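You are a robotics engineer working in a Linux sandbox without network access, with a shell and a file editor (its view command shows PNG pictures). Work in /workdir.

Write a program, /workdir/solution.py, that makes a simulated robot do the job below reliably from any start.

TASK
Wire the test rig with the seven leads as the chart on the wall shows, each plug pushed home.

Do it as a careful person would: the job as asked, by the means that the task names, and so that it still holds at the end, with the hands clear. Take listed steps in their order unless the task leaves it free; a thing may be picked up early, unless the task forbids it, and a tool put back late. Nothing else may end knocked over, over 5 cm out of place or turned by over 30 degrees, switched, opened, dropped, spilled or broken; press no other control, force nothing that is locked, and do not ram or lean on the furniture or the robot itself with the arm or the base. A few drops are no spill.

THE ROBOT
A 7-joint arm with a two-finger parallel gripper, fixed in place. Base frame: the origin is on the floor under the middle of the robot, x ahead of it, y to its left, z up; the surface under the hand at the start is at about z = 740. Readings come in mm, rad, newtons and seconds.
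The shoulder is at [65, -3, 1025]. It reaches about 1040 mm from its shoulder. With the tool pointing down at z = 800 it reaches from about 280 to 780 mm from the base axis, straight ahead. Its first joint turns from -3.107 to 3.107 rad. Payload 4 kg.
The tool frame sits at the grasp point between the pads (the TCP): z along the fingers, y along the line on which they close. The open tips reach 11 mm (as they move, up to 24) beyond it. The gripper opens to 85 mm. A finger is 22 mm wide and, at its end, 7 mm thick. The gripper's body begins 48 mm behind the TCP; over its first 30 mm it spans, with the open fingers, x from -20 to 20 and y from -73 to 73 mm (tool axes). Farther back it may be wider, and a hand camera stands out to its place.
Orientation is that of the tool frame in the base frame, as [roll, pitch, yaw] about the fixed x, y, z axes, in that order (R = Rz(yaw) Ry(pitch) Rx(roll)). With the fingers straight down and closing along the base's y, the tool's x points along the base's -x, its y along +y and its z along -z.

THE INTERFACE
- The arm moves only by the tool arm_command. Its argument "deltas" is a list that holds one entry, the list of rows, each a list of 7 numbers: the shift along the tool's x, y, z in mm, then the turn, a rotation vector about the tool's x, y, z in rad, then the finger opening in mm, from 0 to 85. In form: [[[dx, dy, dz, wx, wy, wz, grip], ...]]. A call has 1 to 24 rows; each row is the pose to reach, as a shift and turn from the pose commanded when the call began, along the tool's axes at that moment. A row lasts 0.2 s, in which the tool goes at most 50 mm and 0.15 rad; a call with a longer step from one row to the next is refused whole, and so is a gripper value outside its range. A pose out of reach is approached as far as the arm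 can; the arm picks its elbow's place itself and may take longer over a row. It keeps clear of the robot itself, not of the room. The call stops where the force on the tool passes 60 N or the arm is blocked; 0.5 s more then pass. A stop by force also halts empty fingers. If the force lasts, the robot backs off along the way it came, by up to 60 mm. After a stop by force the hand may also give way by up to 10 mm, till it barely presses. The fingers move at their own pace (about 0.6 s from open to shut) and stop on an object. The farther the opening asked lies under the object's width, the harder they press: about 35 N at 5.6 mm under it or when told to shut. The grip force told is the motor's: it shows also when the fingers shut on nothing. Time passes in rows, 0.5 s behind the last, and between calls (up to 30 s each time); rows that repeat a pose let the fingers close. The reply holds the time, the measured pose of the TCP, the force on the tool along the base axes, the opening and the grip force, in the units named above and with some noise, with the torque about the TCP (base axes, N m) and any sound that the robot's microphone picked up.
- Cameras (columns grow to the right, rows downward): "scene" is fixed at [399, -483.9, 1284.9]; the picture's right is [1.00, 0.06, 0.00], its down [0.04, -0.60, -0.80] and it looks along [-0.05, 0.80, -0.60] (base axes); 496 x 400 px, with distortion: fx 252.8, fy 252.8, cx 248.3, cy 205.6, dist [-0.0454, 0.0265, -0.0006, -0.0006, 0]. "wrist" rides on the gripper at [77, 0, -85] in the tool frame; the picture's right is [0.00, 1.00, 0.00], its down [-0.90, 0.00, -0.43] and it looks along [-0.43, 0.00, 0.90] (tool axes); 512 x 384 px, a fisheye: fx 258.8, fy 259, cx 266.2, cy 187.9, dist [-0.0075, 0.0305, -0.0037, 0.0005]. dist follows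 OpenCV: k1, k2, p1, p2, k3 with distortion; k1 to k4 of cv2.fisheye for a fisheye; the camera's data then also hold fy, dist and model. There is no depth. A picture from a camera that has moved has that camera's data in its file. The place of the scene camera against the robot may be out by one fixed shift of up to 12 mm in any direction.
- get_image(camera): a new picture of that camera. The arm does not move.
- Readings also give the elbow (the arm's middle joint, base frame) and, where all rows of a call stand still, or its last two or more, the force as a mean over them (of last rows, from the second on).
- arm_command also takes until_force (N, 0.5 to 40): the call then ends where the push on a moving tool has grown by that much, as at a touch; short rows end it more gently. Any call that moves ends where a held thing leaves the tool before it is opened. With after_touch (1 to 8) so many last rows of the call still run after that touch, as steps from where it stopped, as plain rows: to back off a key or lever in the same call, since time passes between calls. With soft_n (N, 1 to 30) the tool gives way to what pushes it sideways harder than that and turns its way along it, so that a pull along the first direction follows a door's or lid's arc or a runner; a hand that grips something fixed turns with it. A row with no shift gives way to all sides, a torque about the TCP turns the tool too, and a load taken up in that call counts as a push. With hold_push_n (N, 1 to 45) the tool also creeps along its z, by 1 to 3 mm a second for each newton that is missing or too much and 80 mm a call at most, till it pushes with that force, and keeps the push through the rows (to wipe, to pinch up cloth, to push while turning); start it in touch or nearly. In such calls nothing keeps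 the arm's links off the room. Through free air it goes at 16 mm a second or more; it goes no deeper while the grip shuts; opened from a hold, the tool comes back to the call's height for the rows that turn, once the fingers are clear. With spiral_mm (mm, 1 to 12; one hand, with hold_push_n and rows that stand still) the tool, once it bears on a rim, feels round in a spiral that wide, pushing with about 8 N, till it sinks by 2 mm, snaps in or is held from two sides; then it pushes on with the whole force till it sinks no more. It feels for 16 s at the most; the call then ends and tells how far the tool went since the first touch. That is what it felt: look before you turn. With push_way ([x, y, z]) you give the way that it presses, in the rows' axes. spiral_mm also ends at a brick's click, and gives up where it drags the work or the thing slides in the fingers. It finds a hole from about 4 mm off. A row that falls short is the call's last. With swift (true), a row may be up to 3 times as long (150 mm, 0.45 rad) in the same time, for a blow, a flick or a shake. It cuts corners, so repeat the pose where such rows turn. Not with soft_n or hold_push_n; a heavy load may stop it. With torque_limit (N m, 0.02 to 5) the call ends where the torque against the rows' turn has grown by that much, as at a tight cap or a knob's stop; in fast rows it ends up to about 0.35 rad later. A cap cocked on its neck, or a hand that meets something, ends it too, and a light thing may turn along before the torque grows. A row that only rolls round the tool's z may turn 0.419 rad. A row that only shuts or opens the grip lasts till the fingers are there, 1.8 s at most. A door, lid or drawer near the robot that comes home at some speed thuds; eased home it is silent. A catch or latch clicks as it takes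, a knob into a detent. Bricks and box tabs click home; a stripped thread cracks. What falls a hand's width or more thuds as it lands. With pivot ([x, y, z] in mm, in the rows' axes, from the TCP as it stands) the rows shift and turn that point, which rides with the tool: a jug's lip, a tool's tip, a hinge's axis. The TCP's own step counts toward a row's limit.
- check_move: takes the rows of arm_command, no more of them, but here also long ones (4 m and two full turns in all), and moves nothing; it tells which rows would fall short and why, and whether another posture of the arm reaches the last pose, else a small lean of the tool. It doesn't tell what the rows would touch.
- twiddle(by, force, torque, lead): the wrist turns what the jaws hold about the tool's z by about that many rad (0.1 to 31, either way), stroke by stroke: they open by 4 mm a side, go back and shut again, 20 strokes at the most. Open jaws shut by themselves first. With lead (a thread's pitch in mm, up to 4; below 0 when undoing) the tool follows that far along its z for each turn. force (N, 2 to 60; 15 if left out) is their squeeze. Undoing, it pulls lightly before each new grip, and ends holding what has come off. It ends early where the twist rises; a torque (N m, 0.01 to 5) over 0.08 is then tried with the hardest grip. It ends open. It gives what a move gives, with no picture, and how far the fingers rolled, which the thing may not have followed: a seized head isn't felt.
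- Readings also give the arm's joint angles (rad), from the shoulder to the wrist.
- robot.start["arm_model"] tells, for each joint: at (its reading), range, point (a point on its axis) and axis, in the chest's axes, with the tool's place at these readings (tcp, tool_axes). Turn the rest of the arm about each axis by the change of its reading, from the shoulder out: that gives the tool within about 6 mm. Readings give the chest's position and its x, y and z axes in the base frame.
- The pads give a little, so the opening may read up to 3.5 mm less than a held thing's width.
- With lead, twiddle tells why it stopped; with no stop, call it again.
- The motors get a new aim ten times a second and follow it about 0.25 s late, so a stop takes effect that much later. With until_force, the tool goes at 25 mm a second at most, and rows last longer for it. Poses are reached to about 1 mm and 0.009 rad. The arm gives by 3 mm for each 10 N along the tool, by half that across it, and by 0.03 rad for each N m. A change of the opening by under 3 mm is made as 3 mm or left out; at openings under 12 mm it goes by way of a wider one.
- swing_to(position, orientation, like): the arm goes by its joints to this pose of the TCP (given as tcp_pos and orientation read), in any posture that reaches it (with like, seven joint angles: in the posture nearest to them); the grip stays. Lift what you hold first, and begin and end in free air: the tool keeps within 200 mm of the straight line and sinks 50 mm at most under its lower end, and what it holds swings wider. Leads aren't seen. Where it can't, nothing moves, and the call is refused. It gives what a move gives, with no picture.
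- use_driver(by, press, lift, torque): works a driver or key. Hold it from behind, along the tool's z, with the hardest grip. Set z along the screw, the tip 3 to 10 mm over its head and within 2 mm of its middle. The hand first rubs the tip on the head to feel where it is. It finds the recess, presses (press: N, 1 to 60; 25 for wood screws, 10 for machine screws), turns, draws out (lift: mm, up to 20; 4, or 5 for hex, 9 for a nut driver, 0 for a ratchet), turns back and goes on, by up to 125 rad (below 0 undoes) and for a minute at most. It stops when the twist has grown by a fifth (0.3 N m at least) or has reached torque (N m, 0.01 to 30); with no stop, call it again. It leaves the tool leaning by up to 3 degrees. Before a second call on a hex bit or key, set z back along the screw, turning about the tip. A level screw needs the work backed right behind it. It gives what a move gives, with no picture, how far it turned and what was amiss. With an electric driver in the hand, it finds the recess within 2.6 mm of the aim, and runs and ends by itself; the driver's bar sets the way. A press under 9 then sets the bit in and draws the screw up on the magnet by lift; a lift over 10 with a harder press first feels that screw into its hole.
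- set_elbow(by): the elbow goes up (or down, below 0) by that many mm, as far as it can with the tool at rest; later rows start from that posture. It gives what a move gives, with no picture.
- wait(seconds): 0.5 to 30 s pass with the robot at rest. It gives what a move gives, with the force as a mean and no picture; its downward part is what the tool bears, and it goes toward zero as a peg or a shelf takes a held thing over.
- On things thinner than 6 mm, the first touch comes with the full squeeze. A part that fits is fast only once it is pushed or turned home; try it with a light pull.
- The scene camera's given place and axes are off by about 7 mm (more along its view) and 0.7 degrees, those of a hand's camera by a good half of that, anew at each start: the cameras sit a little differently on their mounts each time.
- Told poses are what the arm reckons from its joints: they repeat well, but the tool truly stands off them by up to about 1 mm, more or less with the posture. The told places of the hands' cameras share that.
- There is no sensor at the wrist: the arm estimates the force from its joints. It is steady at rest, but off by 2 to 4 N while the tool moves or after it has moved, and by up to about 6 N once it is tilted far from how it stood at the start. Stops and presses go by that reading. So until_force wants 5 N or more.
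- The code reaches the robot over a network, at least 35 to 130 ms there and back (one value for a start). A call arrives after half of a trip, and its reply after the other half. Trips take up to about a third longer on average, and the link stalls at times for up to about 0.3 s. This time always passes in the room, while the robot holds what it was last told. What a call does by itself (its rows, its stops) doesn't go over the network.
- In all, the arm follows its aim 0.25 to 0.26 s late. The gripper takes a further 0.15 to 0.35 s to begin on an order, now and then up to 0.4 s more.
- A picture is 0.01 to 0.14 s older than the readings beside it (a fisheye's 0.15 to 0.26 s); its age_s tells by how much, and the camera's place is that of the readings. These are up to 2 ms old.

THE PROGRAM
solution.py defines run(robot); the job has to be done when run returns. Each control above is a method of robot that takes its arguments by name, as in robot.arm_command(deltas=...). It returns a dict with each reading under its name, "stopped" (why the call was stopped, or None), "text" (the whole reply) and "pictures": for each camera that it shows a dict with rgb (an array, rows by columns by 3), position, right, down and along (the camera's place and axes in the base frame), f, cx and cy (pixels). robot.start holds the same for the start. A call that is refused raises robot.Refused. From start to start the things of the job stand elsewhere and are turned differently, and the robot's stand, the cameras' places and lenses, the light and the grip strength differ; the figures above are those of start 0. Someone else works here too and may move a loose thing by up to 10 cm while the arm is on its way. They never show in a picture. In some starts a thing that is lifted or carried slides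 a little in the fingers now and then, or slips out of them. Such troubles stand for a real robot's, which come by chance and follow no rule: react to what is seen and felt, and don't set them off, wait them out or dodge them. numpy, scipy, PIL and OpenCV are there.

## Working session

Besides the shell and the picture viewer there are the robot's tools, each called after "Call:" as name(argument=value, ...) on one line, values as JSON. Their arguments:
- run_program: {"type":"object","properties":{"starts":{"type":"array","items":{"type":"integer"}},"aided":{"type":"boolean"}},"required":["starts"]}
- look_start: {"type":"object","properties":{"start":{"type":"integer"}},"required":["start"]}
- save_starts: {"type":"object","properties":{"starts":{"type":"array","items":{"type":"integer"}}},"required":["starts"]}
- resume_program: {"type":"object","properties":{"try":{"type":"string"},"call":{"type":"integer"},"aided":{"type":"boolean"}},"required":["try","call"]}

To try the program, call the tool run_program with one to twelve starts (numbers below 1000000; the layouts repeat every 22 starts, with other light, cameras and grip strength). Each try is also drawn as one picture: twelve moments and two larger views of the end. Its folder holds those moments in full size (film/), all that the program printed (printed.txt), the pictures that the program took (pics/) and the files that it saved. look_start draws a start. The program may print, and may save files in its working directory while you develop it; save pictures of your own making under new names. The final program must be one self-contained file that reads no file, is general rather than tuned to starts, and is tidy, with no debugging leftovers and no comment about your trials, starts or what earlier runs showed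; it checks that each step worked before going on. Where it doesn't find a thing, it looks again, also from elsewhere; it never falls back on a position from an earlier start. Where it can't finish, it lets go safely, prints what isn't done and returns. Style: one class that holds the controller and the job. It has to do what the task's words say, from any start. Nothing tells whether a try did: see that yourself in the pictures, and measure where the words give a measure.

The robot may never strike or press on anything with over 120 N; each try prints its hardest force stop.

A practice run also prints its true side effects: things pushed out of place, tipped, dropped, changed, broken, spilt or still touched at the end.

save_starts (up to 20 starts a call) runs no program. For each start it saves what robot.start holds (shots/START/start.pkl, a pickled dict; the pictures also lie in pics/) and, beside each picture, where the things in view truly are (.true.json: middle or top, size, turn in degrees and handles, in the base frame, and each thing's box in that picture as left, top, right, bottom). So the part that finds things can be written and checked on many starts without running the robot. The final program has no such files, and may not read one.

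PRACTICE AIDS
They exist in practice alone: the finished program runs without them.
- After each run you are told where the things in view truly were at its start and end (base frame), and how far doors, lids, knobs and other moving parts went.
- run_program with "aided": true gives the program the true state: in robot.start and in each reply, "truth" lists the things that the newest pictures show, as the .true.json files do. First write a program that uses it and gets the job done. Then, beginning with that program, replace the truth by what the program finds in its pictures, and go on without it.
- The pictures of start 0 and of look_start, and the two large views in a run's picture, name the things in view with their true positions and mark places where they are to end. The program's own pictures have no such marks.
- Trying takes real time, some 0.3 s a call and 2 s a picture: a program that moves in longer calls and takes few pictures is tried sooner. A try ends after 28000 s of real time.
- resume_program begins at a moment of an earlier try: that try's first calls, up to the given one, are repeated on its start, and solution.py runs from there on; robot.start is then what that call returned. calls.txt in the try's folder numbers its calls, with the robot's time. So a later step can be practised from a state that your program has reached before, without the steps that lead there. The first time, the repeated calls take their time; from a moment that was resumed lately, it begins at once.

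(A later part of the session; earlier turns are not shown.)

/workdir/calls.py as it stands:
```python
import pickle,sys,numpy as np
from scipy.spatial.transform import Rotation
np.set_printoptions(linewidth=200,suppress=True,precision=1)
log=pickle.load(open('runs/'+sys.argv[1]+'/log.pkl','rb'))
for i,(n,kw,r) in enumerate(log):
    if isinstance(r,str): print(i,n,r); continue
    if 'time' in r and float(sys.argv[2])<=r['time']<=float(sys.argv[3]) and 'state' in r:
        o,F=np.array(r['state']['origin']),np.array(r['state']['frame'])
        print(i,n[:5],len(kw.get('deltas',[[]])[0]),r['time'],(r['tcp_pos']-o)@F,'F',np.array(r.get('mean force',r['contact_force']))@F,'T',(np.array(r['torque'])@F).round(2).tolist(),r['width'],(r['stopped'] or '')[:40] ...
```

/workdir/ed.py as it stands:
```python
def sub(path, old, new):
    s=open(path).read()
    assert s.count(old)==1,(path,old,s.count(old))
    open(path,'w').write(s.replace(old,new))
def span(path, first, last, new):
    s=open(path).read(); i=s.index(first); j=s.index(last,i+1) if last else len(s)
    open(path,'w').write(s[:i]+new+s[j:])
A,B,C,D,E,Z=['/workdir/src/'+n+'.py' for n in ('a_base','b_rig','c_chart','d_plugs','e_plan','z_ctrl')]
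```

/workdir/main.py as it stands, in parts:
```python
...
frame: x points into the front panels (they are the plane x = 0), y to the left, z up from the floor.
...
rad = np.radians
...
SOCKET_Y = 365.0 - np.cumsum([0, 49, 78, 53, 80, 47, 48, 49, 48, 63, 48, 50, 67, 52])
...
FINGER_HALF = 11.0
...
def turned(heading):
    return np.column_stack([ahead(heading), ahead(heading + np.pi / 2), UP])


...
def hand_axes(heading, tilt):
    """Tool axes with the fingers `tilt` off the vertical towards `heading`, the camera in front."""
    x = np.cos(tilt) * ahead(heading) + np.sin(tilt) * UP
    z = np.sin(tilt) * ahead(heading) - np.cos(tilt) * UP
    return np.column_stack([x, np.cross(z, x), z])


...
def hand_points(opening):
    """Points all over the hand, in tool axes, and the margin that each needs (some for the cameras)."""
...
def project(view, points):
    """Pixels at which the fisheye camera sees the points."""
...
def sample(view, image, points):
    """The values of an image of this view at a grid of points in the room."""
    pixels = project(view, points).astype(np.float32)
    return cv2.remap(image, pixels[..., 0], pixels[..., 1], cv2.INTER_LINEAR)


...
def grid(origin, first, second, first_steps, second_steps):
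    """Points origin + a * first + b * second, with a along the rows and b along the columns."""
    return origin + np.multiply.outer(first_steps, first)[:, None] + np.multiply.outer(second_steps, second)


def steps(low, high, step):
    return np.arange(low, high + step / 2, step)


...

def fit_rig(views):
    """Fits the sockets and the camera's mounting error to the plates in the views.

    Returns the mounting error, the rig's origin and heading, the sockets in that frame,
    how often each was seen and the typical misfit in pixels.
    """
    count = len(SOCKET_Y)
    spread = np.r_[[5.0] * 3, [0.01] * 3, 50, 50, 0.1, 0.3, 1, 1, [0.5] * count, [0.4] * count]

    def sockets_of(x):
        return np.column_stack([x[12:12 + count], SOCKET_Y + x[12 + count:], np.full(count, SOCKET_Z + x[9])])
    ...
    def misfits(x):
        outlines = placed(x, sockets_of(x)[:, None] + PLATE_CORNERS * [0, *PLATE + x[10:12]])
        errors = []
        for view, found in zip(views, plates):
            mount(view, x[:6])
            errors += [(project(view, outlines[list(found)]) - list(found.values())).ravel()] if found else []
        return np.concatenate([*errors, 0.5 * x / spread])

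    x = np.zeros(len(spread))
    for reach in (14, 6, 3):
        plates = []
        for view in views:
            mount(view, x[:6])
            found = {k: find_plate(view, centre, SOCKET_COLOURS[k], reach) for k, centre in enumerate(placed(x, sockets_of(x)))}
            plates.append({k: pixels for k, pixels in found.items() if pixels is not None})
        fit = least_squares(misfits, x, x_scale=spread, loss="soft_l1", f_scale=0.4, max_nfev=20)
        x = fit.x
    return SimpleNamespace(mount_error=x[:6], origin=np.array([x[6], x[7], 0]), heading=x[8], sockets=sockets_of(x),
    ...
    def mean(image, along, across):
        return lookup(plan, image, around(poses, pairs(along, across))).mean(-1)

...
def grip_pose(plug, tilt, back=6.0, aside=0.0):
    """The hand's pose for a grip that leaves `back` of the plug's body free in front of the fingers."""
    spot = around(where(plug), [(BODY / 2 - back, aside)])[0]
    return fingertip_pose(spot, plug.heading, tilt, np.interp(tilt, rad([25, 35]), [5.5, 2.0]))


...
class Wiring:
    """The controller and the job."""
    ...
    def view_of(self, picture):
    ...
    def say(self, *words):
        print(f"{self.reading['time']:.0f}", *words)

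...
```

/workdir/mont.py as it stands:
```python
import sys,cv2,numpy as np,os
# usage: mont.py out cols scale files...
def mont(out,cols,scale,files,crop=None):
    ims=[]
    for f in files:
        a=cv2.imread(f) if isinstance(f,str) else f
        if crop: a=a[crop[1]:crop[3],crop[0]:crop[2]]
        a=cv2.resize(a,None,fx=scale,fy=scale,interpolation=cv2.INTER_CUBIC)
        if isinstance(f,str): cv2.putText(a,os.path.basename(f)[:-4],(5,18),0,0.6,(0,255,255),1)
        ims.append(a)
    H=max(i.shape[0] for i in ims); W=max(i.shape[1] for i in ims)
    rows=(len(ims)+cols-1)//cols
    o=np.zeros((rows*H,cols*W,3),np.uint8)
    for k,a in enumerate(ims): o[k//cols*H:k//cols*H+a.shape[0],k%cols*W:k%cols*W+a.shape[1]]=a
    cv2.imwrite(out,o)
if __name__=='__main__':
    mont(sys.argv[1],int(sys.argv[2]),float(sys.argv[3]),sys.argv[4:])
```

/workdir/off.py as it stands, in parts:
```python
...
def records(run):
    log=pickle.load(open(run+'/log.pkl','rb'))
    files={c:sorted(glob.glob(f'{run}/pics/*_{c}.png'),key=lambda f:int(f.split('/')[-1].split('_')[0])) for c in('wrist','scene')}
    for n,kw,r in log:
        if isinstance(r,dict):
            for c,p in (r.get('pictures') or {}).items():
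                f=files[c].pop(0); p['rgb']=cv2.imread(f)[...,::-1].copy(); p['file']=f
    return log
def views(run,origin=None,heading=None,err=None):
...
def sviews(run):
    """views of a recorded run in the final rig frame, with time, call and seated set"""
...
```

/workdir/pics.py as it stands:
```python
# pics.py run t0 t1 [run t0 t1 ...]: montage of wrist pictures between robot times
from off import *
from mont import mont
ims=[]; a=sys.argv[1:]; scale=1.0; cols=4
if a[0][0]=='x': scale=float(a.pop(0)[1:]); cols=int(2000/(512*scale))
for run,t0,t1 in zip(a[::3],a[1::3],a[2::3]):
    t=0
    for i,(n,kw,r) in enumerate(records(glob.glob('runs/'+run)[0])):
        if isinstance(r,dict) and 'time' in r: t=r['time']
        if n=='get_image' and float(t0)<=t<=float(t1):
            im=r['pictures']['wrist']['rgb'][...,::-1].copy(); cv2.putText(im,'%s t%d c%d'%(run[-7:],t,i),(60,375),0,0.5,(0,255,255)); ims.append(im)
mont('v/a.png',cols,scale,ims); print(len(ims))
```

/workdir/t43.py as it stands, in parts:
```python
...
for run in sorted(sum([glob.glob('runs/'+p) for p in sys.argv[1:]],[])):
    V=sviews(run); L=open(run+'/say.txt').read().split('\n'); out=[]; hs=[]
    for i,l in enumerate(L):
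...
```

View /workdir/v/a.png

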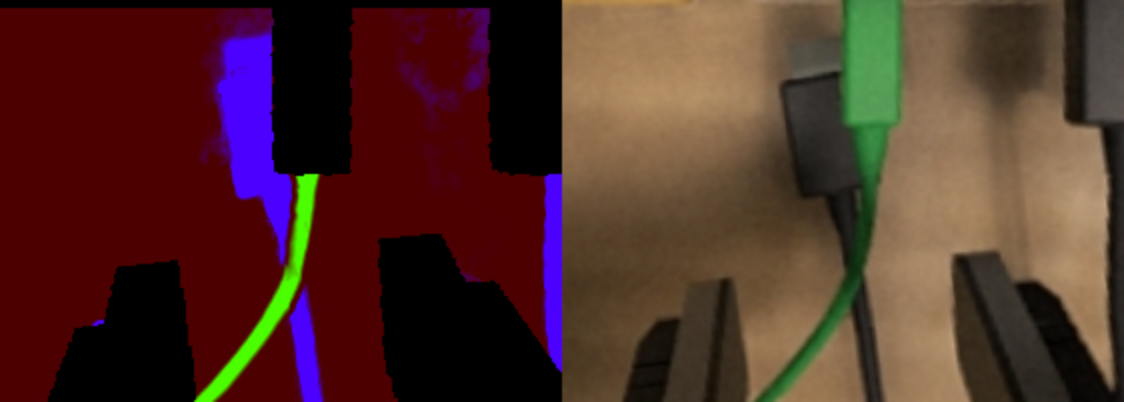

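```bash
cd /workdir && cat > t45.py <<'EOF'
from off import *
import re
for run in sorted(sum([glob.glob('runs/'+p) for p in sys.argv[1:]],[])):
    V=sviews(run); L=open(run+'/say.txt').read().split('\n')
    for i,l in enumerate(L):
        m=re.match(r'(\d+) plug \[(.*?)\] (-?\d+) \[(.*)\]',l)
        if not m: continue
        t=int(m[1]); spot=np.array(m[2].split(),float); h=rad(int(m[3])); g=[float(x) for x in m[4].split(',')]
        v=[v for v in V if v.t<=t+1][-1]
        entry=L[i+1].split('entry')[1].replace('np.float64','') if 'entry' in L[i+1] else ''
        res=next(x for x in L[i+1:] if 'gripped' in x or 'missed' in x or 'tug' in x or 'survey' in x)
        plug=SimpleNamespace(spot=spot,heading=h)
        tg=grip_pose(plug,g[0],g[1],g[2])
        def gap(p,op):
            pts,_=hand_points(round(op)); pts=p.place+pts@hand_axes(p.heading,p.tilt).T
            return min([np.linalg.norm(pts-np.clip(pts,[-46,SOCKET_Y[s]-3,777],[0,SOCKET_Y[s]+3,783]),axis=1).min() for s in v.seated]+[99])
        gp=gap(tg,g[3]); g0=gap(tg,0); g1=gap(tg,g[3]/2)
        if entry or 'missed' in res or gp<15: print(run[-2:],t,spot,m[3],'T%d b%d'%(np.degrees(g[0])+.5,g[1]),'blk',g[4],entry,'gap %.0f %.0f %.0f'%(gp,g1,g0),res.split()[1:3])
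EOF
python3 t45.py '018*'
```

```text
28 498 [-52.1 309. ] -14 T35 b6 blk 0.54  (15, (-24.0)) gap 9 9 9 ['missed', '28.4']
31 546 [-63.  -58.5] -20 T35 b6 blk 0.49  (15, (-8.0)) gap 13 15 19 ['gripped', '17.9']
31 730 [ -42.7 -291.6] 17 T35 b10 blk 0.54  (15, (24.0)) gap 1 3 7 ['gripped', '21.2']
32 164 [-47.1   7.9] 25 T35 b6 blk 0.01  gap 9 12 15 ['gripped', '18.0']
32 341 [-39.  219.8] -3 T35 b6 blk 0.0  gap 6 12 19 ['gripped', '16.0']
32 383 [-46.3 252.4] 32 T35 b6 blk 0.0  gap 9 15 19 ['gripped', '16.0']
32 474 [-62.8 293.9] -22 T35 b6 blk 0.51  (15, (-16.0)) gap 13 16 19 ['gripped', '12.8']
32 646 [ -47.3 -283.5] 22 T35 b6 blk 0.48  (0, (16.0)) gap 0 4 13 ['gripped', '21.2']
35 244 [-84.1 -62.7] -21 T35 b6 blk 0.51  (15, (-16.0)) gap 30 34 38 ['gripped', '18.0']
35 682 [ -69.3 -205.9] 24 T35 b6 blk 0.48  (0, (-16.0)) gap 26 25 25 ['gripped', '12.0']
35 976 [ -32.2 -306.7] 13 T35 b14 blk 0.55  (-18, (-24.0)) gap 9 1 0 ['missed', '36.5']
36 218 [-43.2 186.5] 34 T35 b6 blk 0.0  gap 14 19 21 ['gripped', '16.0']
36 530 [ -49.4 -201.9] -32 T35 b10 blk 0.55  (0, (24.0)) gap 10 9 8 ['gripped', '12.0']
36 650 [ -39.2 -292.7] 15 T35 b10 blk 0.52  (0, (24.0)) gap 0 0 5 ['missed', '35.2']
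37 464 [-93.7 265.7] -40 T15 b6 blk 0.48  (15, (0.0)) gap 30 34 39 ['gripped', '12.7']
37 510 [ -30.4 -113.8] 14 T45 b14 blk 0.24  gap 1 7 15 ['gripped', '21.3']
37 684 [ -53.5 -188.1] 11 T35 b6 blk 0.52  (15, (16.0)) gap 10 10 10 ['missed', '26.5']
37 736 [ -44.3 -235.2] 10 T35 b6 blk 0.44  (0, (8.0)) gap 3 3 4 ['missed', '28.1']
37 781 [ -44.7 -235.3] 10 T35 b6 blk 0.44  (0, (8.0)) gap 4 3 5 ['missed', '28.1']
37 829 [ -44.3 -235.1] 11 T35 b6 blk 0.44  (0, (8.0)) gap 3 3 4 ['missed', '28.1']
37 882 [ -88.3 -183.4] 12 T15 b6 blk 0.52  (-18, (-16.0)) gap 35 36 38 ['gripped', '11.9']
45 436 [ -40.6 -225.9] 13 T35 b6 blk 0.44  (0, (8.0)) gap 0 1 3 ['gripped', '12.0']
45 518 [ -72.1 -111.8] 12 T35 b6 blk 0.51  (15, (-16.0)) gap 30 30 31 ['gripped', '20.7']
45 562 [-76.2 -66.8] 37 T35 b6 blk 0.4  (0, (0.0)) gap 18 22 27 ['gripped', '21.2']
48 332 [-41.8 325. ] -6 T35 b6 blk 0.44  (0, (8.0)) gap 5 4 4 ['missed', '27.7']
48 385 [-99.5 286.4] -44 T15 b6 blk 0.51  (-18, (0.0)) gap 29 33 37 ['gripped', '12.9']
48 530 [ -60.3 -189.9] -9 T35 b6 blk 0.52  (0, (16.0)) gap 19 18 18 ['gripped', '11.9']
```

```bash
cd /workdir && python3 brief.py 700 860 runs/018_start37 | cut -c1-330; python3 brief.py 715 830 runs/018_start36 | cut -c1-1500
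```

```text
##### runs/018_start37
 tug [-54 -187] pinch [-119 -199 11 5] goal [-119 -212] | pinched 1.9
734 sv1 S12 gre t20 (-44,-235,10) T35 b6/26/0.4 | entry (0, np.float64(8.0)) | missed 28.1 tug [-45 -235] pinch [-192 -283 14 5] goal [-105 -225]
779 sv1 S12 gre t20 (-44,-235,10) T35 b6/26/0.4 | entry (0, np.float64(8.0)) | missed 28.1 tug [-46 -236] pinch [-187 -282 19 5] goal [-106 -226]
826 sv1 S12 gre t20 (-44,-235,11) T35 b6/26/0.4 | entry (0, np.float64(8.0)) | missed 28.1 tug [-45 -236] pinch [-139 -257 20 5] goal [-105 -226] | pinched 1.1
##### runs/018_start36
 -0.6@25 (0,-2.5,0)-0.7@25 (0,2.5,0)-0.4@24 (6,0,0)-0.6@26 (-6,0,-3)-0.5@24 (13,0,0)-0.4@26 (0,0,-3)-0.6@23 (0,0,3)-0.4@23 (-11,0,-5.5)-0.6@23 (19,0,0)1.6@24 halt-160,-247,805:touch | shed [-165. -219.  771.] -5 [ 5. -2.  8.] halt-163,-230,791:touch | shed [-139. -234.  769.] -5 [1. 1. 2.] halt-165,-252,824:touch | shed [-169. -227.  788.] -5 [ 7. -0.  2.] halt-166,-253,827:touch | shed [-145. -245.  792.] -5 [-2.  1.  3.] halt-166,-253,844:touch halt-165,-245,836:touch | shed [-165. -245.  836.] 13 [11.  4. -2.] halt-161,-243,850:touch halt-156,-247,839:touch | shed [-156. -247.  839.] 6 [ 6.  3. -0.]
```

```bash
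cd /workdir && python3 pics.py x0.95 018_start37 734 775 018_start48 330 340 018_start28 496 506; sed -n '/^734 /,/^781 /p' runs/018_start37/say.txt | cut -c1-200
```

```text
9
734 survey 1 gre(-45,-235,11,1.3) gre(-81,-182,15,1.2)
734 pairs green [4]
734 == socket 12 green tilt 20
736 plug [ -44.3 -235.2] 10 [0.61, 6.0, 0.0, 26.0, 0.44, 0.36]
736 entry (0, np.float64(8.0))
744 missed 28.1
759 tug [ -45. -235.] pinch [-192. -283.   14.    5.] goal [-105. -225.]
779 survey 1 gre(-45,-235,9,1.4) gre(-81,-182,18,1.2)
779 pairs green [0]
779 == socket 12 green tilt 20
781 plug [ -44.7 -235.3] 10 [0.61, 6.0, 0.0, 26.0, 0.44, 0.36]
```

View /workdir/v/a.png

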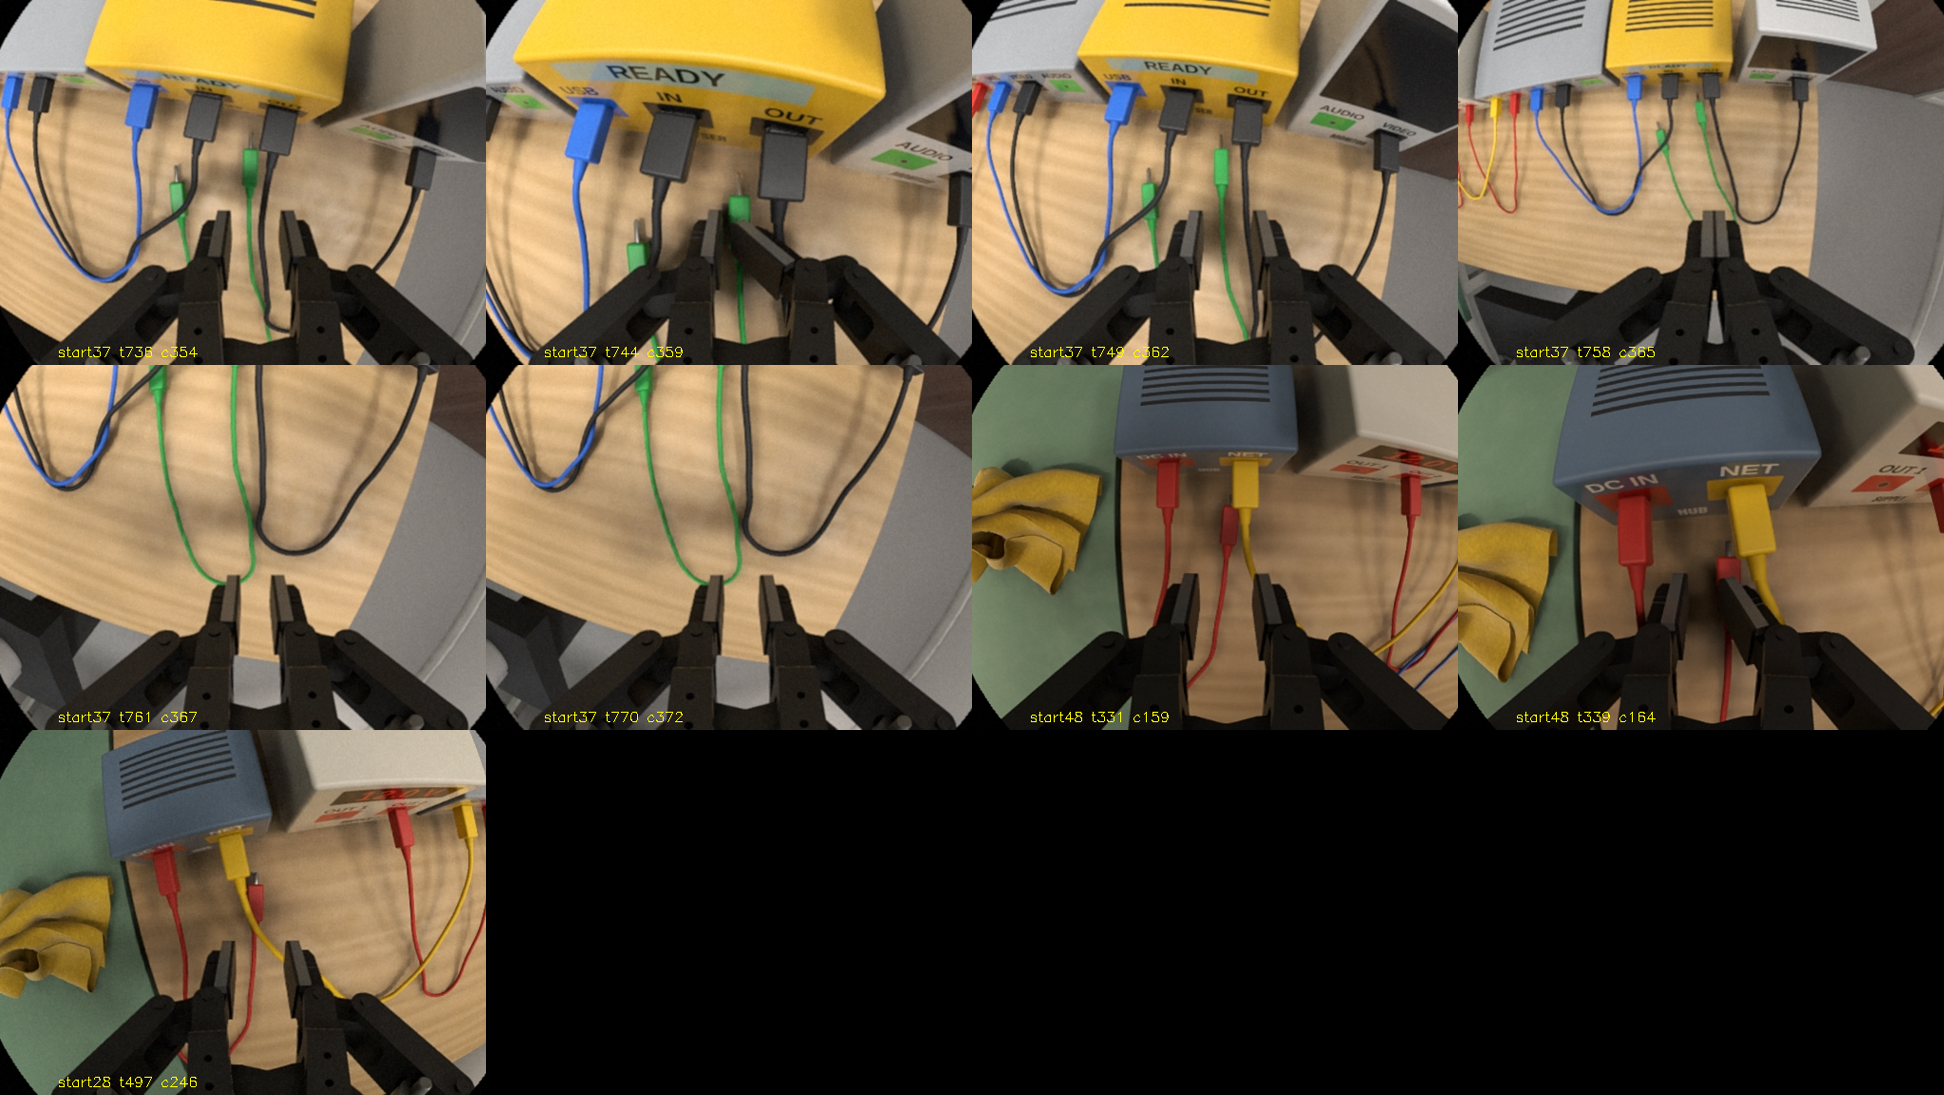

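```bash
cd /workdir && sed -n '/^7[4-9][0-9] /p' runs/018_start36/say.txt | grep -v push | cut -c1-140 | head -40; python3 calls.py 018_start36 768 830 | cut -c1-200 | head -70; python3 pics.py x0.7 018_start36 720 830
```

```text
399 arm_c 3 769.0 [ -51.2 -250.5  799. ] F [-0.5  0.2  2.7] T [0.04, -0.01, 0.03] 20.8  
400 arm_c 3 770.1 [ -44.5 -251.9  805.4] F [-0.7 -0.9  3.8] T [0.14, 0.1, 0.07] 20.8  
401 arm_c 6 771.9 [ -39.9 -252.1  804.9] F [-11.1  -0.2   6.7] T [0.08, 0.51, 0.12] 20.8  
402 arm_c 4 773.2 [ -39.9 -252.1  804.8] F [-17.8  -0.4   7.4] T [0.2, 0.68, 0.19] 20.8  
403 arm_c 4 774.5 [ -39.9 -252.3  804.8] F [-23.9  -1.6   6.1] T [0.3, 0.68, 0.33] 20.8  
404 arm_c 3 775.7 [ -50.7 -250.4  805.1] F [ 0.1 -1.3  1.3] T [0.23, 0.07, 0.14] 20.8  
405 arm_c 4 777.0 [ -39.8 -252.7  802.1] F [1.5 1.  3.3] T [-0.16, 0.31, -0.15] 20.8  
406 arm_c 6 778.8 [ -35.  -252.1  802.4] F [-12.   -0.4   6.7] T [0.12, 0.4, 0.05] 20.8  
407 arm_c 4 780.1 [ -35.  -252.   802.5] F [-17.3   0.5   5.9] T [0.07, 0.54, 0.11] 20.8  
408 arm_c 4 781.5 [ -35.  -252.   802.4] F [-21.6   0.9   7. ] T [0.18, 0.83, 0.1] 20.8  
409 arm_c 3 782.6 [ -45.5 -250.7  803.2] F [1.6 1.3 3.1] T [-0.07, 0.24, -0.14] 20.8  
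410 arm_c 7 784.5 [ -50.3 -252.8  790.9] F [-0.4 -0.1  3.8] T [0.01, 0.15, -0.05] 20.8  
411 arm_c 6 786.3 [ -44.8 -251.5  790.8] F [-13.5   1.1   5.3] T [0.01, 0.13, -0.04] 20.8  
412 arm_c 4 787.6 [ -44.7 -251.   790.4] F [-18.8   0.9   4.4] T [-0.03, 0.47, -0.16] 20.8  
413 arm_c 4 789.0 [ -43.9 -251.   788.7] F [-24.4   1.6   2.6] T [0.05, 0.39, -0.19] 20.8  
414 arm_c 3 790.2 [ -55.8 -250.2  791.5] F [ 0.  -0.7  3.7] T [0.19, 0.29, -0.01] 20.8  
415 arm_c 1 792.0 [ -81.4 -251.2  811.7] F [ 1.  -2.7  3.7] T [0.29, 0.47, 0.32] 20.8  
416 arm_c 9 795.6 [-150.5 -230.6  829.6] F [ 1.3  0.1 -0.1] T [-0.07, -0.16, -0.1] 20.8  
417 arm_c 2 798.6 [-150.7 -229.2  769.5] F [-0.3  0.1  2.7] T [-0.2, -0.17, -0.1] 20.8  
418 arm_c 4 800.4 [-150.7 -229.4  769.6] F [0.1 0.1 3. ] T [-0.26, -0.13, -0.11] 30.8  
419 arm_c 2 803.1 [-160.  -247.2  805.3] F [3.3 1.6 3.2] T [-0.12, -0.01, -0.18] 30.4 stopped in row 2: the force on the tool  
421 arm_c 6 805.4 [-162.3 -222.3  776. ] F [ 5.1 -2.   7.5] T [0.23, -0.16, 0.04] 32.0  
422 arm_c 6 807.2 [-163.3 -230.5  791. ] F [3.4 1.3 3.3] T [-0.04, -0.13, -0.08] 31.2 stopped in row 3: the force on the tool  
424 arm_c 2 809.1 [-140.9 -234.2  767.4] F [0.8 0.7 1.9] T [-0.09, 0.01, -0.06] 30.8  
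425 arm_c 6 812.7 [-164.7 -252.3  823.5] F [5.4 2.4 2.4] T [-0.28, -0.0, -0.2] 30.8 stopped in row 6: the force on the tool  
427 arm_c 6 815.1 [-168.6 -231.   788.9] F [ 7.1 -0.1  2.4] T [-0.23, -0.04, 0.06] 32.4  
428 arm_c 6 818.1 [-166.4 -253.3  827.1] F [6.5 3.5 0.1] T [-0.1, -0.24, -0.24] 30.8 stopped in row 6: the force on the tool  
430 arm_c 6 820.4 [-148.8 -246.7  791.4] F [-2.1  1.2  2.8] T [-0.01, -0.45, 0.04] 30.8  
431 arm_c 6 823.2 [-169.7 -257.4  830.9] F [14.9  7.7 -1.2] T [0.16, -0.46, -0.3] 30.4  
433 arm_c 4 824.7 [-165.8 -253.5  843.7] F [11.1  4.  -0.3] T [-0.26, -0.22, -0.11] 30.8 stopped in row 1: the force on the tool  
435 arm_c 6 826.4 [-165.2 -245.1  835.8] F [11.   3.9 -2. ] T [0.11, -0.16, -0.15] 31.2 stopped in row 5: the force on the tool  
436 arm_c 4 828.0 [-160.9 -243.1  849.8] F [7.1 0.3 0.6] T [-0.13, -0.3, -0.06] 31.2 stopped in row 1: the force on the tool  
438 arm_c 3 829.7 [-155.8 -247.1  838.6] F [ 6.4  2.7 -0.2] T [0.16, -0.08, -0.13] 30.8 stopped in row 3: the force on the tool  
8
```

View /workdir/v/a.png

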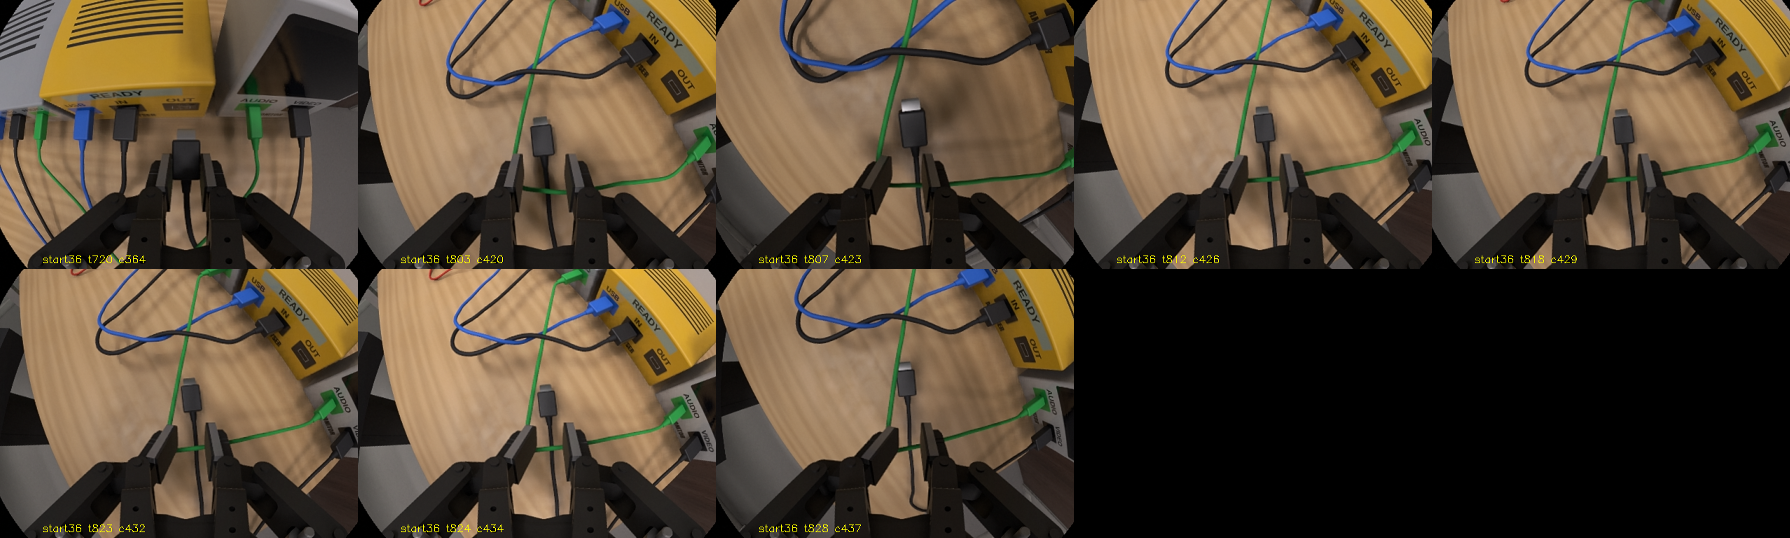

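```bash
cd /workdir && cat > t46.py <<'EOF'
from off import *
np.set_printoptions(linewidth=200,suppress=True,precision=1)
def tip_y(view):
    across=steps(-16,16,0.25)
    x,y,z=view.tool.T
    rgb=sample(view,view.rgb.astype(np.float32),grid(view.tcp+FINGER_HALF*x,y,z,across,steps(16,22,1)))
    slope=ndimage.gaussian_filter1d(np.log(rgb+8).mean((1,2)),2,order=1)
    n=int(14.5/0.25)
    sc=slope[n:]-slope[:-n]
    return across[sc.argmax()]+7.25,sc.max(),across[slope.argmin()],across[slope.argmax()],rgb
ims=[]
for run in sorted(sum([glob.glob('runs/'+p) for p in sys.argv[1:]],[])):
    V=[v for v in sviews(run) if v.opening<2][:13]
    r=[tip_y(v) for v in V]
    print(run[5:],np.array([a[0] for a in r]),'med %.2f'%np.median([a[0] for a in r]),'edges',np.median([a[2] for a in r]),np.median([a[3] for a in r]))
    v=V[1]; x,y,z=v.tool.T
    ims.append(sample(v,v.rgb,grid(v.tcp+11*x,-z,y,steps(-30,0,0.15),steps(-20,20,0.15)))[...,::-1])
from mont import mont
mont('v/a.png',6,1,ims)
EOF
python3 t46.py '018*' '017*'; python3 t43.py '018*' '017*' | cut -c1-150
```

```text
017_start26 [-3.2] med -3.25 edges -7.0 4.0
017_start26 held nan+-nan
018_start28 held -0.5+-0.3 7:0.5 10:0.5 9:1.5 6:0.2 3:1.0 5:1.8 4:0.2 1:0.8 0:0.5 2:0.2 13:0.2 11:0.2 8:0.2 12:0.2
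018_start31 held -1.8+-0.2 3:2.0 5:2.2 4:1.0[0,2.5,0] 1:2.2 0:2.0 2:1.5 10:1.8[0,2.5,0] 7:1.8 6:1.5?[0,2.5,0] 9:1.2 12:1.5 8:1.8[0,2.5,0] 13:1.2 11:2.
018_start32 held -0.5+-0.3 7:0.5 10:0.8 9:0.8 6:1.2 5:0.0 3:-0.2 4:0.0 1:-0.8 0:-0.5 2:1.0 8:0.8 12:1.2 13:0.8 11:1.5
018_start35 held -0.2+-0.3 7:0.5 10:-0.2 6:-4.5? 9:-0.8 5:0.5 3:0.0 4:0.2 1:1.2 0:1.5? 2:0.2 12:0.2 8:0.0 13:1.2 11:0.0
018_start36 held 0.0+-0.2 0:0.0 2:0.8 4:0.8 1:1.0 3:0.2 5:0.0 6:0.2 9:0.8? 10:1.0 7:0.5 8:-0.8 12:-0.2 13:0.8 11:-0.2[none] 11:-0.5
018_start37 held 0.0+-0.3 9:0.0 6:1.0 5:0.0 3:0.0? 4:-0.2? 1:0.8 0:-0.2? 2:0.2? 10:0.0 7:1.0 13:0.2 11:0.0 8:-0.5?[0,2.5,0] 12:0.5
018_start45 held 0.2+-0.4 5:0.0 3:0.0 4:-0.2 1:-0.8 0:0.2 2:0.0 13:-1.0 11:0.5 12:0.2 8:-0.8 10:-0.5 7:-2.5 9:-0.2 6:-0.8
018_start48 held 0.8+-0.2 3:-0.5 5:-1.0 1:-1.0 4:-0.8 0:-1.2 2:-0.2? 10:-1.2 7:-0.8 8:-0.5 12:-0.2 6:-1.5 9:-0.2 13:-1.0 11:-0.2Traceback (most recent call last):
  File "/workdir/t46.py", line 16, in <module>
    v=V[1]; x,y,z=v.tool.T
      ~^^^
IndexError: list index out of range
numpy/_core/fromnumeric.py:3860: RuntimeWarning: Mean of empty slice.
  return _methods._mean(a, axis=axis, dtype=dtype,
numpy/_core/_methods.py:144: RuntimeWarning: invalid value encountered in scalar divide
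  ret = ret.dtype.type(ret / rcount)
numpy/_core/_methods.py:222: RuntimeWarning: Degrees of freedom <= 0 for slice
  ret = _var(a, axis=axis, dtype=dtype, out=out, ddof=ddof,
numpy/_core/_methods.py:180: RuntimeWarning: invalid value encountered in divide
  arrmean = um.true_divide(arrmean, div, out=arrmean,
numpy/_core/_methods.py:214: RuntimeWarning: invalid value encountered in scalar divide
  ret = ret.dtype.type(ret / rcount)
```

View /workdir/v/a.png

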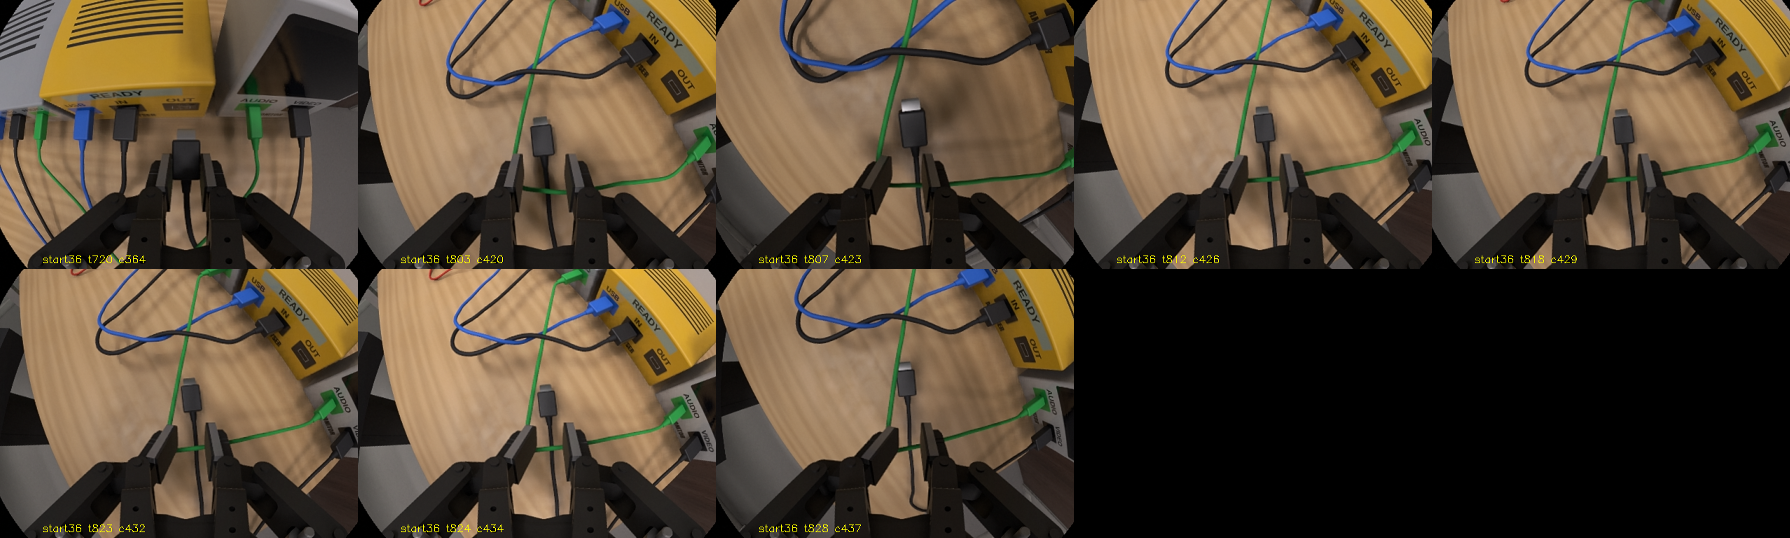

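```bash
cd /workdir && ls runs | tr '\n' ' '; python3 t46.py '018*' '016*' '015*'; python3 t43.py '016*' '015*' 2>/dev/null | cut -c1-50
```

```text
003_start2 004_start2 005_start2 006_start2 007_start2 008_start0 008_start4 009_start1 009_start11 009_start12 009_start16 009_start17 009_start20 009_start7 009_start8 010_start2 011_start0 011_start12 011_start7 012_start7 013_start7 014_start10 014_start13 014_start3 014_start5 014_start6 014_start9 015_start3 016_start14 016_start15 016_start18 016_start19 016_start21 016_start23 016_start24 016_start26 017_start26 018_start28 018_start31 018_start32 018_start35 018_start36 018_start37 018_start45 018_start48 015_start3 [-1.8 -1.8  1.8 -1.8 -1.5  1.8  1.8 -1.8  1.8  2.  -1.8  1.8 -2. ] med -1.50 edges -5.5 5.5
016_start14 [-6.  -6.2  7.  -6.   7.   6.8  6.8  6.8  6.8 -5.8  7.2 -6.   7.2] med 6.75 edges -0.25 1.25
016_start15 [ 6.8 -5.8  6.5 -1.  -6.2  6.8 -6.5 -8.   6.5  6.8 -6.2 -6.8  6.8] med -1.00 edges -0.5 1.0
016_start18 [ 2.2 -6.   6.8 -3.8  6.5  6.5 -1.8  6.2  7.  -1.5  6.5 -6.   2.2] med 2.25 edges -0.75 1.25
016_start19 [-1.2 -6.2  7.  -1.  -6.2  7.5  2.5  6.8  7.2  3.   6.8  7.   2.2] med 3.00 edges -0.25 1.25
016_start21 [-5.2  7.   7.2 -0.5  7.5 -5.8 -0.8 -5.2 -6.   3.  -6.   7.5  2.5] med -0.50 edges -0.25 1.75
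016_start23 [ 2.2 -6.2  6.8 -1.2  7.   7.  -1.2 -6.  -6.  -6.5  4.  -6.2  6.8] med -1.25 edges -0.5 1.25
016_start24 [-0.8 -6.8 -7.  -2.  -3.   6.2  0.5  6.2 -6.8  5.8 -6.8 -6.8  1.5] med -2.00 edges -1.25 0.5
016_start26 [-8.  -8.   3.5  0.   5.   5.  -5.8 -8.   4.8 -4.5 -8.2 -1.  -3.2] med -3.25 edges -2.25 -0.75
018_start28 [-1.2  7.2 -6.2 -1.5 -6.2  7.2 -8.  -6.2  6.8  7.5  0.8 -6.2 -5.8] med -1.50 edges -0.5 1.0
018_start31 [-0.2  8.  -4.8 -0.5 -5.  -4.8 -4.8 -5.   8.2 -5.  -4.8  8.2  8. ] med -4.75 edges 0.75 2.5
018_start32 [ 2.2  6.8  6.5  6.8  7.2 -6.2 -3.5 -6.  -5.8  1.5  7.   7.   2.2] med 2.25 edges -0.25 1.25
018_start35 [ 6.8  7.5  6.8  6.8  7.2 -6.5  0.   6.8  6.5 -6.2  7.  -6.2  6.8] med 6.75 edges -0.5 1.0
018_start36 [-6.5 -6.8  6.5 -1.8 -6.5 -6.5 -6.5 -6.   6.  -7.   6.5 -6.5  6. ] med -6.50 edges -0.75 0.75
018_start37 [ 2.   6.5  6.8 -1.8 -6.2  7.  -1.8  6.5  6.8  6.5 -4.5 -6.5  6.2] med 6.25 edges -0.75 1.0
018_start45 [ 1.8 -7.   6.5  2.  -1.8  6.5 -0.8  6.5 -6.2  2.   6.2  6.5 -1.8] med 2.00 edges -0.75 0.75
018_start48 [ 6.   6.   6.2  1.2 -6.8  5.8  8.2  6.  -7.2 -7.5  6.2  5.5  5.5] med 5.75 edges -1.25 0.25
```

View /workdir/v/a.png

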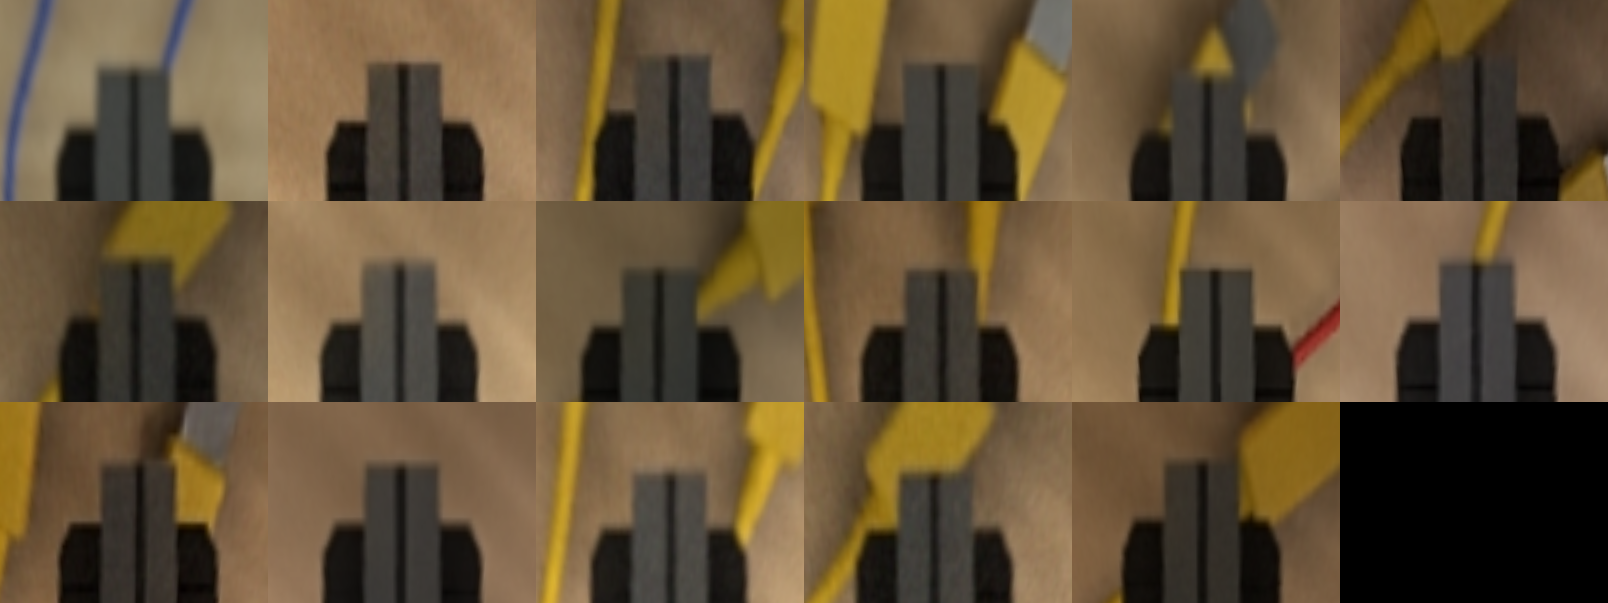

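```bash
cd /workdir && cat > e5.py <<'EOF'
from ed import *
sub(B,'''def fit_rig(views):
    """Fits the sockets and the camera's mounting error to the plates in the views.
''','''def seam_of(view, across):
    """Points on the front of the shut fingers' pads, by their distance from the seam between the two."""
    x, y, z = view.tool.T
    return grid(view.tcp + FINGER_HALF * x, y, z, across, steps(4, 12, 2))


def find_seam(view):
    """The picture's column in which the dark seam between the shut fingers shows."""
    across = steps(-9, 9, 0.1)
    light = ndimage.gaussian_filter1d(sample(view, view.rgb.astype(np.float32), seam_of(view, across)).mean((1, 2)), 4)
    groove = np.minimum(light[:-50], light[50:]) - light[25:-25]
    return project(view, seam_of(view, across[25 + groove.argmax()]))[..., 0].mean()


def fit_rig(views):
    """Fits the sockets and the camera's mounting error to the plates and the shut fingers in the views.
''')
sub(B,'''            errors += [(project(view, outlines[list(found)]) - list(found.values())).ravel()] if found else []
''','''            errors += [(project(view, outlines[list(found)]) - list(found.values())).ravel()] if found else []
            errors += [[4 * (project(view, seam_of(view, [0.0]))[..., 0].mean() - seam)]]
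''')
sub(B,"across[25 + groove.argmax()]))","across[[25 + groove.argmax()]]))")
sub(B,'''    x = np.zeros(len(spread))
''','''    x, seam = np.zeros(len(spread)), np.median([find_seam(view) for view in views])
''')
EOF
python3 e5.py && python3 build.py && cat > t47.py <<'EOF'
from off import *
np.set_printoptions(linewidth=200,suppress=True,precision=1)
for run in sorted(sum([glob.glob('runs/'+p) for p in sys.argv[1:]],[])):
    log=records(run); w=Wiring(SimpleNamespace(start=log[0][2])); V=[]
    sts=[r['state'] for n,kw,r in log if isinstance(r,dict) and 'state' in r]; fin=sts[-1]
    for n,kw,r in log:
        if n=='get_image' and r['state']['sockets'] is None and any(r['state']['origin']):
            w.origin,w.frame=np.array(r['state']['origin']),np.array(r['state']['frame']); V.append(w.view_of(r['pictures']['wrist']))
        elif isinstance(r,dict) and 'tcp_pos' in r: w.reading=r
    seams=np.array([find_seam(v) for v in V])
    rig=fit_rig(V)
    new=w.origin+(rig.origin+rig.sockets@turned(rig.heading).T)@w.frame.T
    new=(new-fin['origin'])@np.array(fin['frame']); d=new-fin['sockets']
    v=V[0]; res=project(v,seam_of(v,[0.0]))[...,0].mean()-np.median(seams)
    print(run[5:],len(V),'seam sd %.2f res %.2f'%(seams.std(),res),'old',np.array(fin['mount_error'][:3]),'new',rig.mount_error[:3],'misfit %.2f'%rig.misfit,'shift',d.mean(0),'y',d[:,1])
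EOF
python3 t47.py '018*' '016*'
```

```text
016_start14 12 seam sd 0.30 res 0.18 old [ 2.1 -1.6  4.2] new [ 1.6 -1.6  4.1] misfit 0.22 shift [-0.   0.2  0. ] y [0.2 0.2 0.2 0.2 0.2 0.2 0.2 0.2 0.2 0.2 0.2 0.2 0.3 0.3]
016_start15 12 seam sd 0.33 res -0.93 old [ 1.4 -2.2  3.4] new [ 1.2 -2.2  3.3] misfit 0.16 shift [-0.1  0.1  0.1] y [ 0.   0.1  0.1  0.1  0.1  0.1  0.   0.1 -0.   0.1  0.1  0.1  0.1  0. ]
016_start18 12 seam sd 0.41 res -0.22 old [-0.8  0.8  4. ] new [-1.   0.7  3.9] misfit 0.15 shift [-0.1  0.1 -0. ] y [-0.   0.1  0.1  0.1  0.1  0.1  0.1  0.1  0.1  0.1  0.1  0.1  0.1  0.1]
016_start19 12 seam sd 0.46 res -0.27 old [ 0.7  2.5 -2.6] new [ 0.2  2.5 -2.6] misfit 0.20 shift [-0.   0.1  0. ] y [0.1 0.2 0.1 0.1 0.1 0.1 0.3 0.1 0.1 0.1 0.1 0.1 0.1 0.1]
016_start21 12 seam sd 0.35 res -0.44 old [ 3.2 -0.1  1. ] new [ 2.  -0.2  0.7] misfit 0.24 shift [0.  0.4 0.1] y [0.3 0.5 0.5 0.4 0.4 0.5 0.4 0.4 0.5 0.5 0.4 0.4 0.5 0.4]
016_start23 12 seam sd 0.39 res -0.10 old [ 3.  -1.6 -5.9] new [ 2.7 -1.6 -6. ] misfit 0.17 shift [-0.   0.1  0. ] y [ 0.   0.1  0.1  0.1  0.1  0.1 -0.1  0.1  0.1  0.1  0.1  0.1  0.1  0.1]
016_start24 12 seam sd 0.29 res 0.04 old [-0.2  2.4  5.2] new [0.  2.4 5.2] misfit 0.21 shift [-0.  -0.1  0. ] y [-0.1 -0.  -0.1 -0.1 -0.1 -0.1 -0.2 -0.1 -0.1 -0.1 -0.1 -0.1 -0.1 -0.1]
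016_start26 12 seam sd 0.25 res 0.32 old [ 2.3 -4.1 -8.5] new [ 4.2 -4.3 -8.5] misfit 0.42 shift [ 0.2 -1.  -0.2] y [-1.3 -1.1 -0.9 -0.9 -1.  -1.  -1.  -0.7 -0.7 -0.8 -0.9 -1.  -1.  -1. ]
018_start28 12 seam sd 0.31 res 0.36 old [-4.3 -3.4 -3.5] new [-4.6 -3.4 -3.4] misfit 0.19 shift [ 0.   0.1 -0. ] y [0.1 0.1 0.1 0.1 0.1 0.1 0.1 0.1 0.1 0.1 0.1 0.1 0.1 0.1]
018_start31 12 seam sd 0.39 res -0.22 old [1.8 1.6 5. ] new [-0.2  1.   4.8] misfit 0.31 shift [ 0.1  1.1 -0. ] y [1.1 1.2 1.1 1.2 1.1 1.2 1.  1.1 0.7 1.1 1.2 1.2 1.2 1.3]
018_start32 12 seam sd 0.40 res -0.25 old [-2.5 -1.4 -5.1] new [-3.2 -1.5 -5.1] misfit 0.16 shift [-0.   0.2 -0. ] y [0.2 0.2 0.2 0.2 0.2 0.2 0.1 0.2 0.1 0.2 0.2 0.2 0.2 0.2]
018_start35 12 seam sd 0.33 res -0.41 old [-1.7 -0.3 -0.5] new [-2.  -0.2 -0.5] misfit 0.14 shift [0.  0.1 0. ] y [ 0.1  0.1  0.1  0.1  0.1  0.1 -0.1  0.1  0.   0.1  0.1  0.1  0.1  0.1]
018_start36 12 seam sd 0.25 res 0.07 old [ 0.8 -0.7 -1.7] new [ 0.9 -0.7 -1.8] misfit 0.11 shift [0.1 0.  0. ] y [ 0.3 -0.  -0.  -0.  -0.  -0.   0.  -0.  -0.  -0.  -0.  -0.  -0.  -0. ]
018_start37 12 seam sd 0.39 res -0.03 old [-2.7 -2.6 -0.5] new [-2.9 -2.6 -0.5] misfit 0.19 shift [0.  0.1 0. ] y [0.1 0.1 0.1 0.1 0.1 0.1 0.1 0.1 0.  0.1 0.1 0.1 0.1 0.1]
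018_start45 12 seam sd 0.32 res 0.07 old [-2.4  0.9  1.5] new [-2.4  0.9  1.5] misfit 0.14 shift [ 0. -0.  0.] y [-0. -0. -0. -0. -0. -0. -0. -0.  0. -0. -0. -0. -0. -0.]
018_start48 12 seam sd 0.35 res 0.32 old [-0.6  0.4  8.6] new [0.2 0.4 8.5] misfit 0.16 shift [ 0.  -0.2  0. ] y [-0.2 -0.2 -0.2 -0.2 -0.2 -0.2  0.  -0.2 -0.2 -0.2 -0.2 -0.2 -0.2 -0.2]
```

```bash
cd /workdir && grep -n "gripped\|== socket 11\|plug \[\|tug\|pinched" runs/018_start36/say.txt | tail -14; cat > t48.py <<'EOF'
from off import *
from mont import mont
V=sviews('runs/018_start36'); ims=[]
L=[int(l.split()[0]) for l in open('runs/018_start36/say.txt') if 'gripped' in l][-2:]
for t in L:
    i=max(k for k,v in enumerate(V) if v.t<t)
    for v in V[i],V[i+1]:
        im=cv2.resize(v.rgb[100:290,180:350,::-1],None,fx=3,fy=3,interpolation=cv2.INTER_CUBIC); im=(255*(im/255.)**0.6).astype(np.uint8)
        cv2.putText(im,'t%d'%v.t,(5,20),0,0.7,(0,255,255)); ims.append(im)
mont('v/a.png',4,1,ims)
EOF
python3 t48.py
```

```text
142:574 plug [ -32.1 -267.3] -17 [0.61, 6.0, 0.0, 26.0, 0.0, -0.08]
143:580 gripped 12.0 38.0 [11.6  0.  34.7]
153:613 plug [ -95.6 -357.3] -10 [0.61, 6.0, 0.0, 35.0, 0.0, -0.08]
154:619 gripped 20.8 38.0 [10.7 -0.  34.7]
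162:648 == socket 11 black tilt 20
163:650 plug [ -39.2 -292.7] 15 [0.61, 10.0, 0.0, 35.0, 0.52, 0.48]
167:674 tug [ -39. -291.] pinch [-108. -312.   17.   20.] goal [ -99. -226.]
168:682 pinched 3.2
171:703 == socket 11 black tilt 20
172:706 plug [-129.1 -190.3] 58 [0.61, 6.0, -2.25, 35.0, 0.02, -0.04]
173:713 gripped 21.2 37.9 [12.7 -0.  36.5]
230:852 == socket 11 black tilt 20
231:856 plug [-136.2 -217. ] 62 [0.26, 14.0, -2.0, 30.0, 2.0, 2.07]
232:863 gripped 21.2 37.9 [23.8 -0.  32. ]
```

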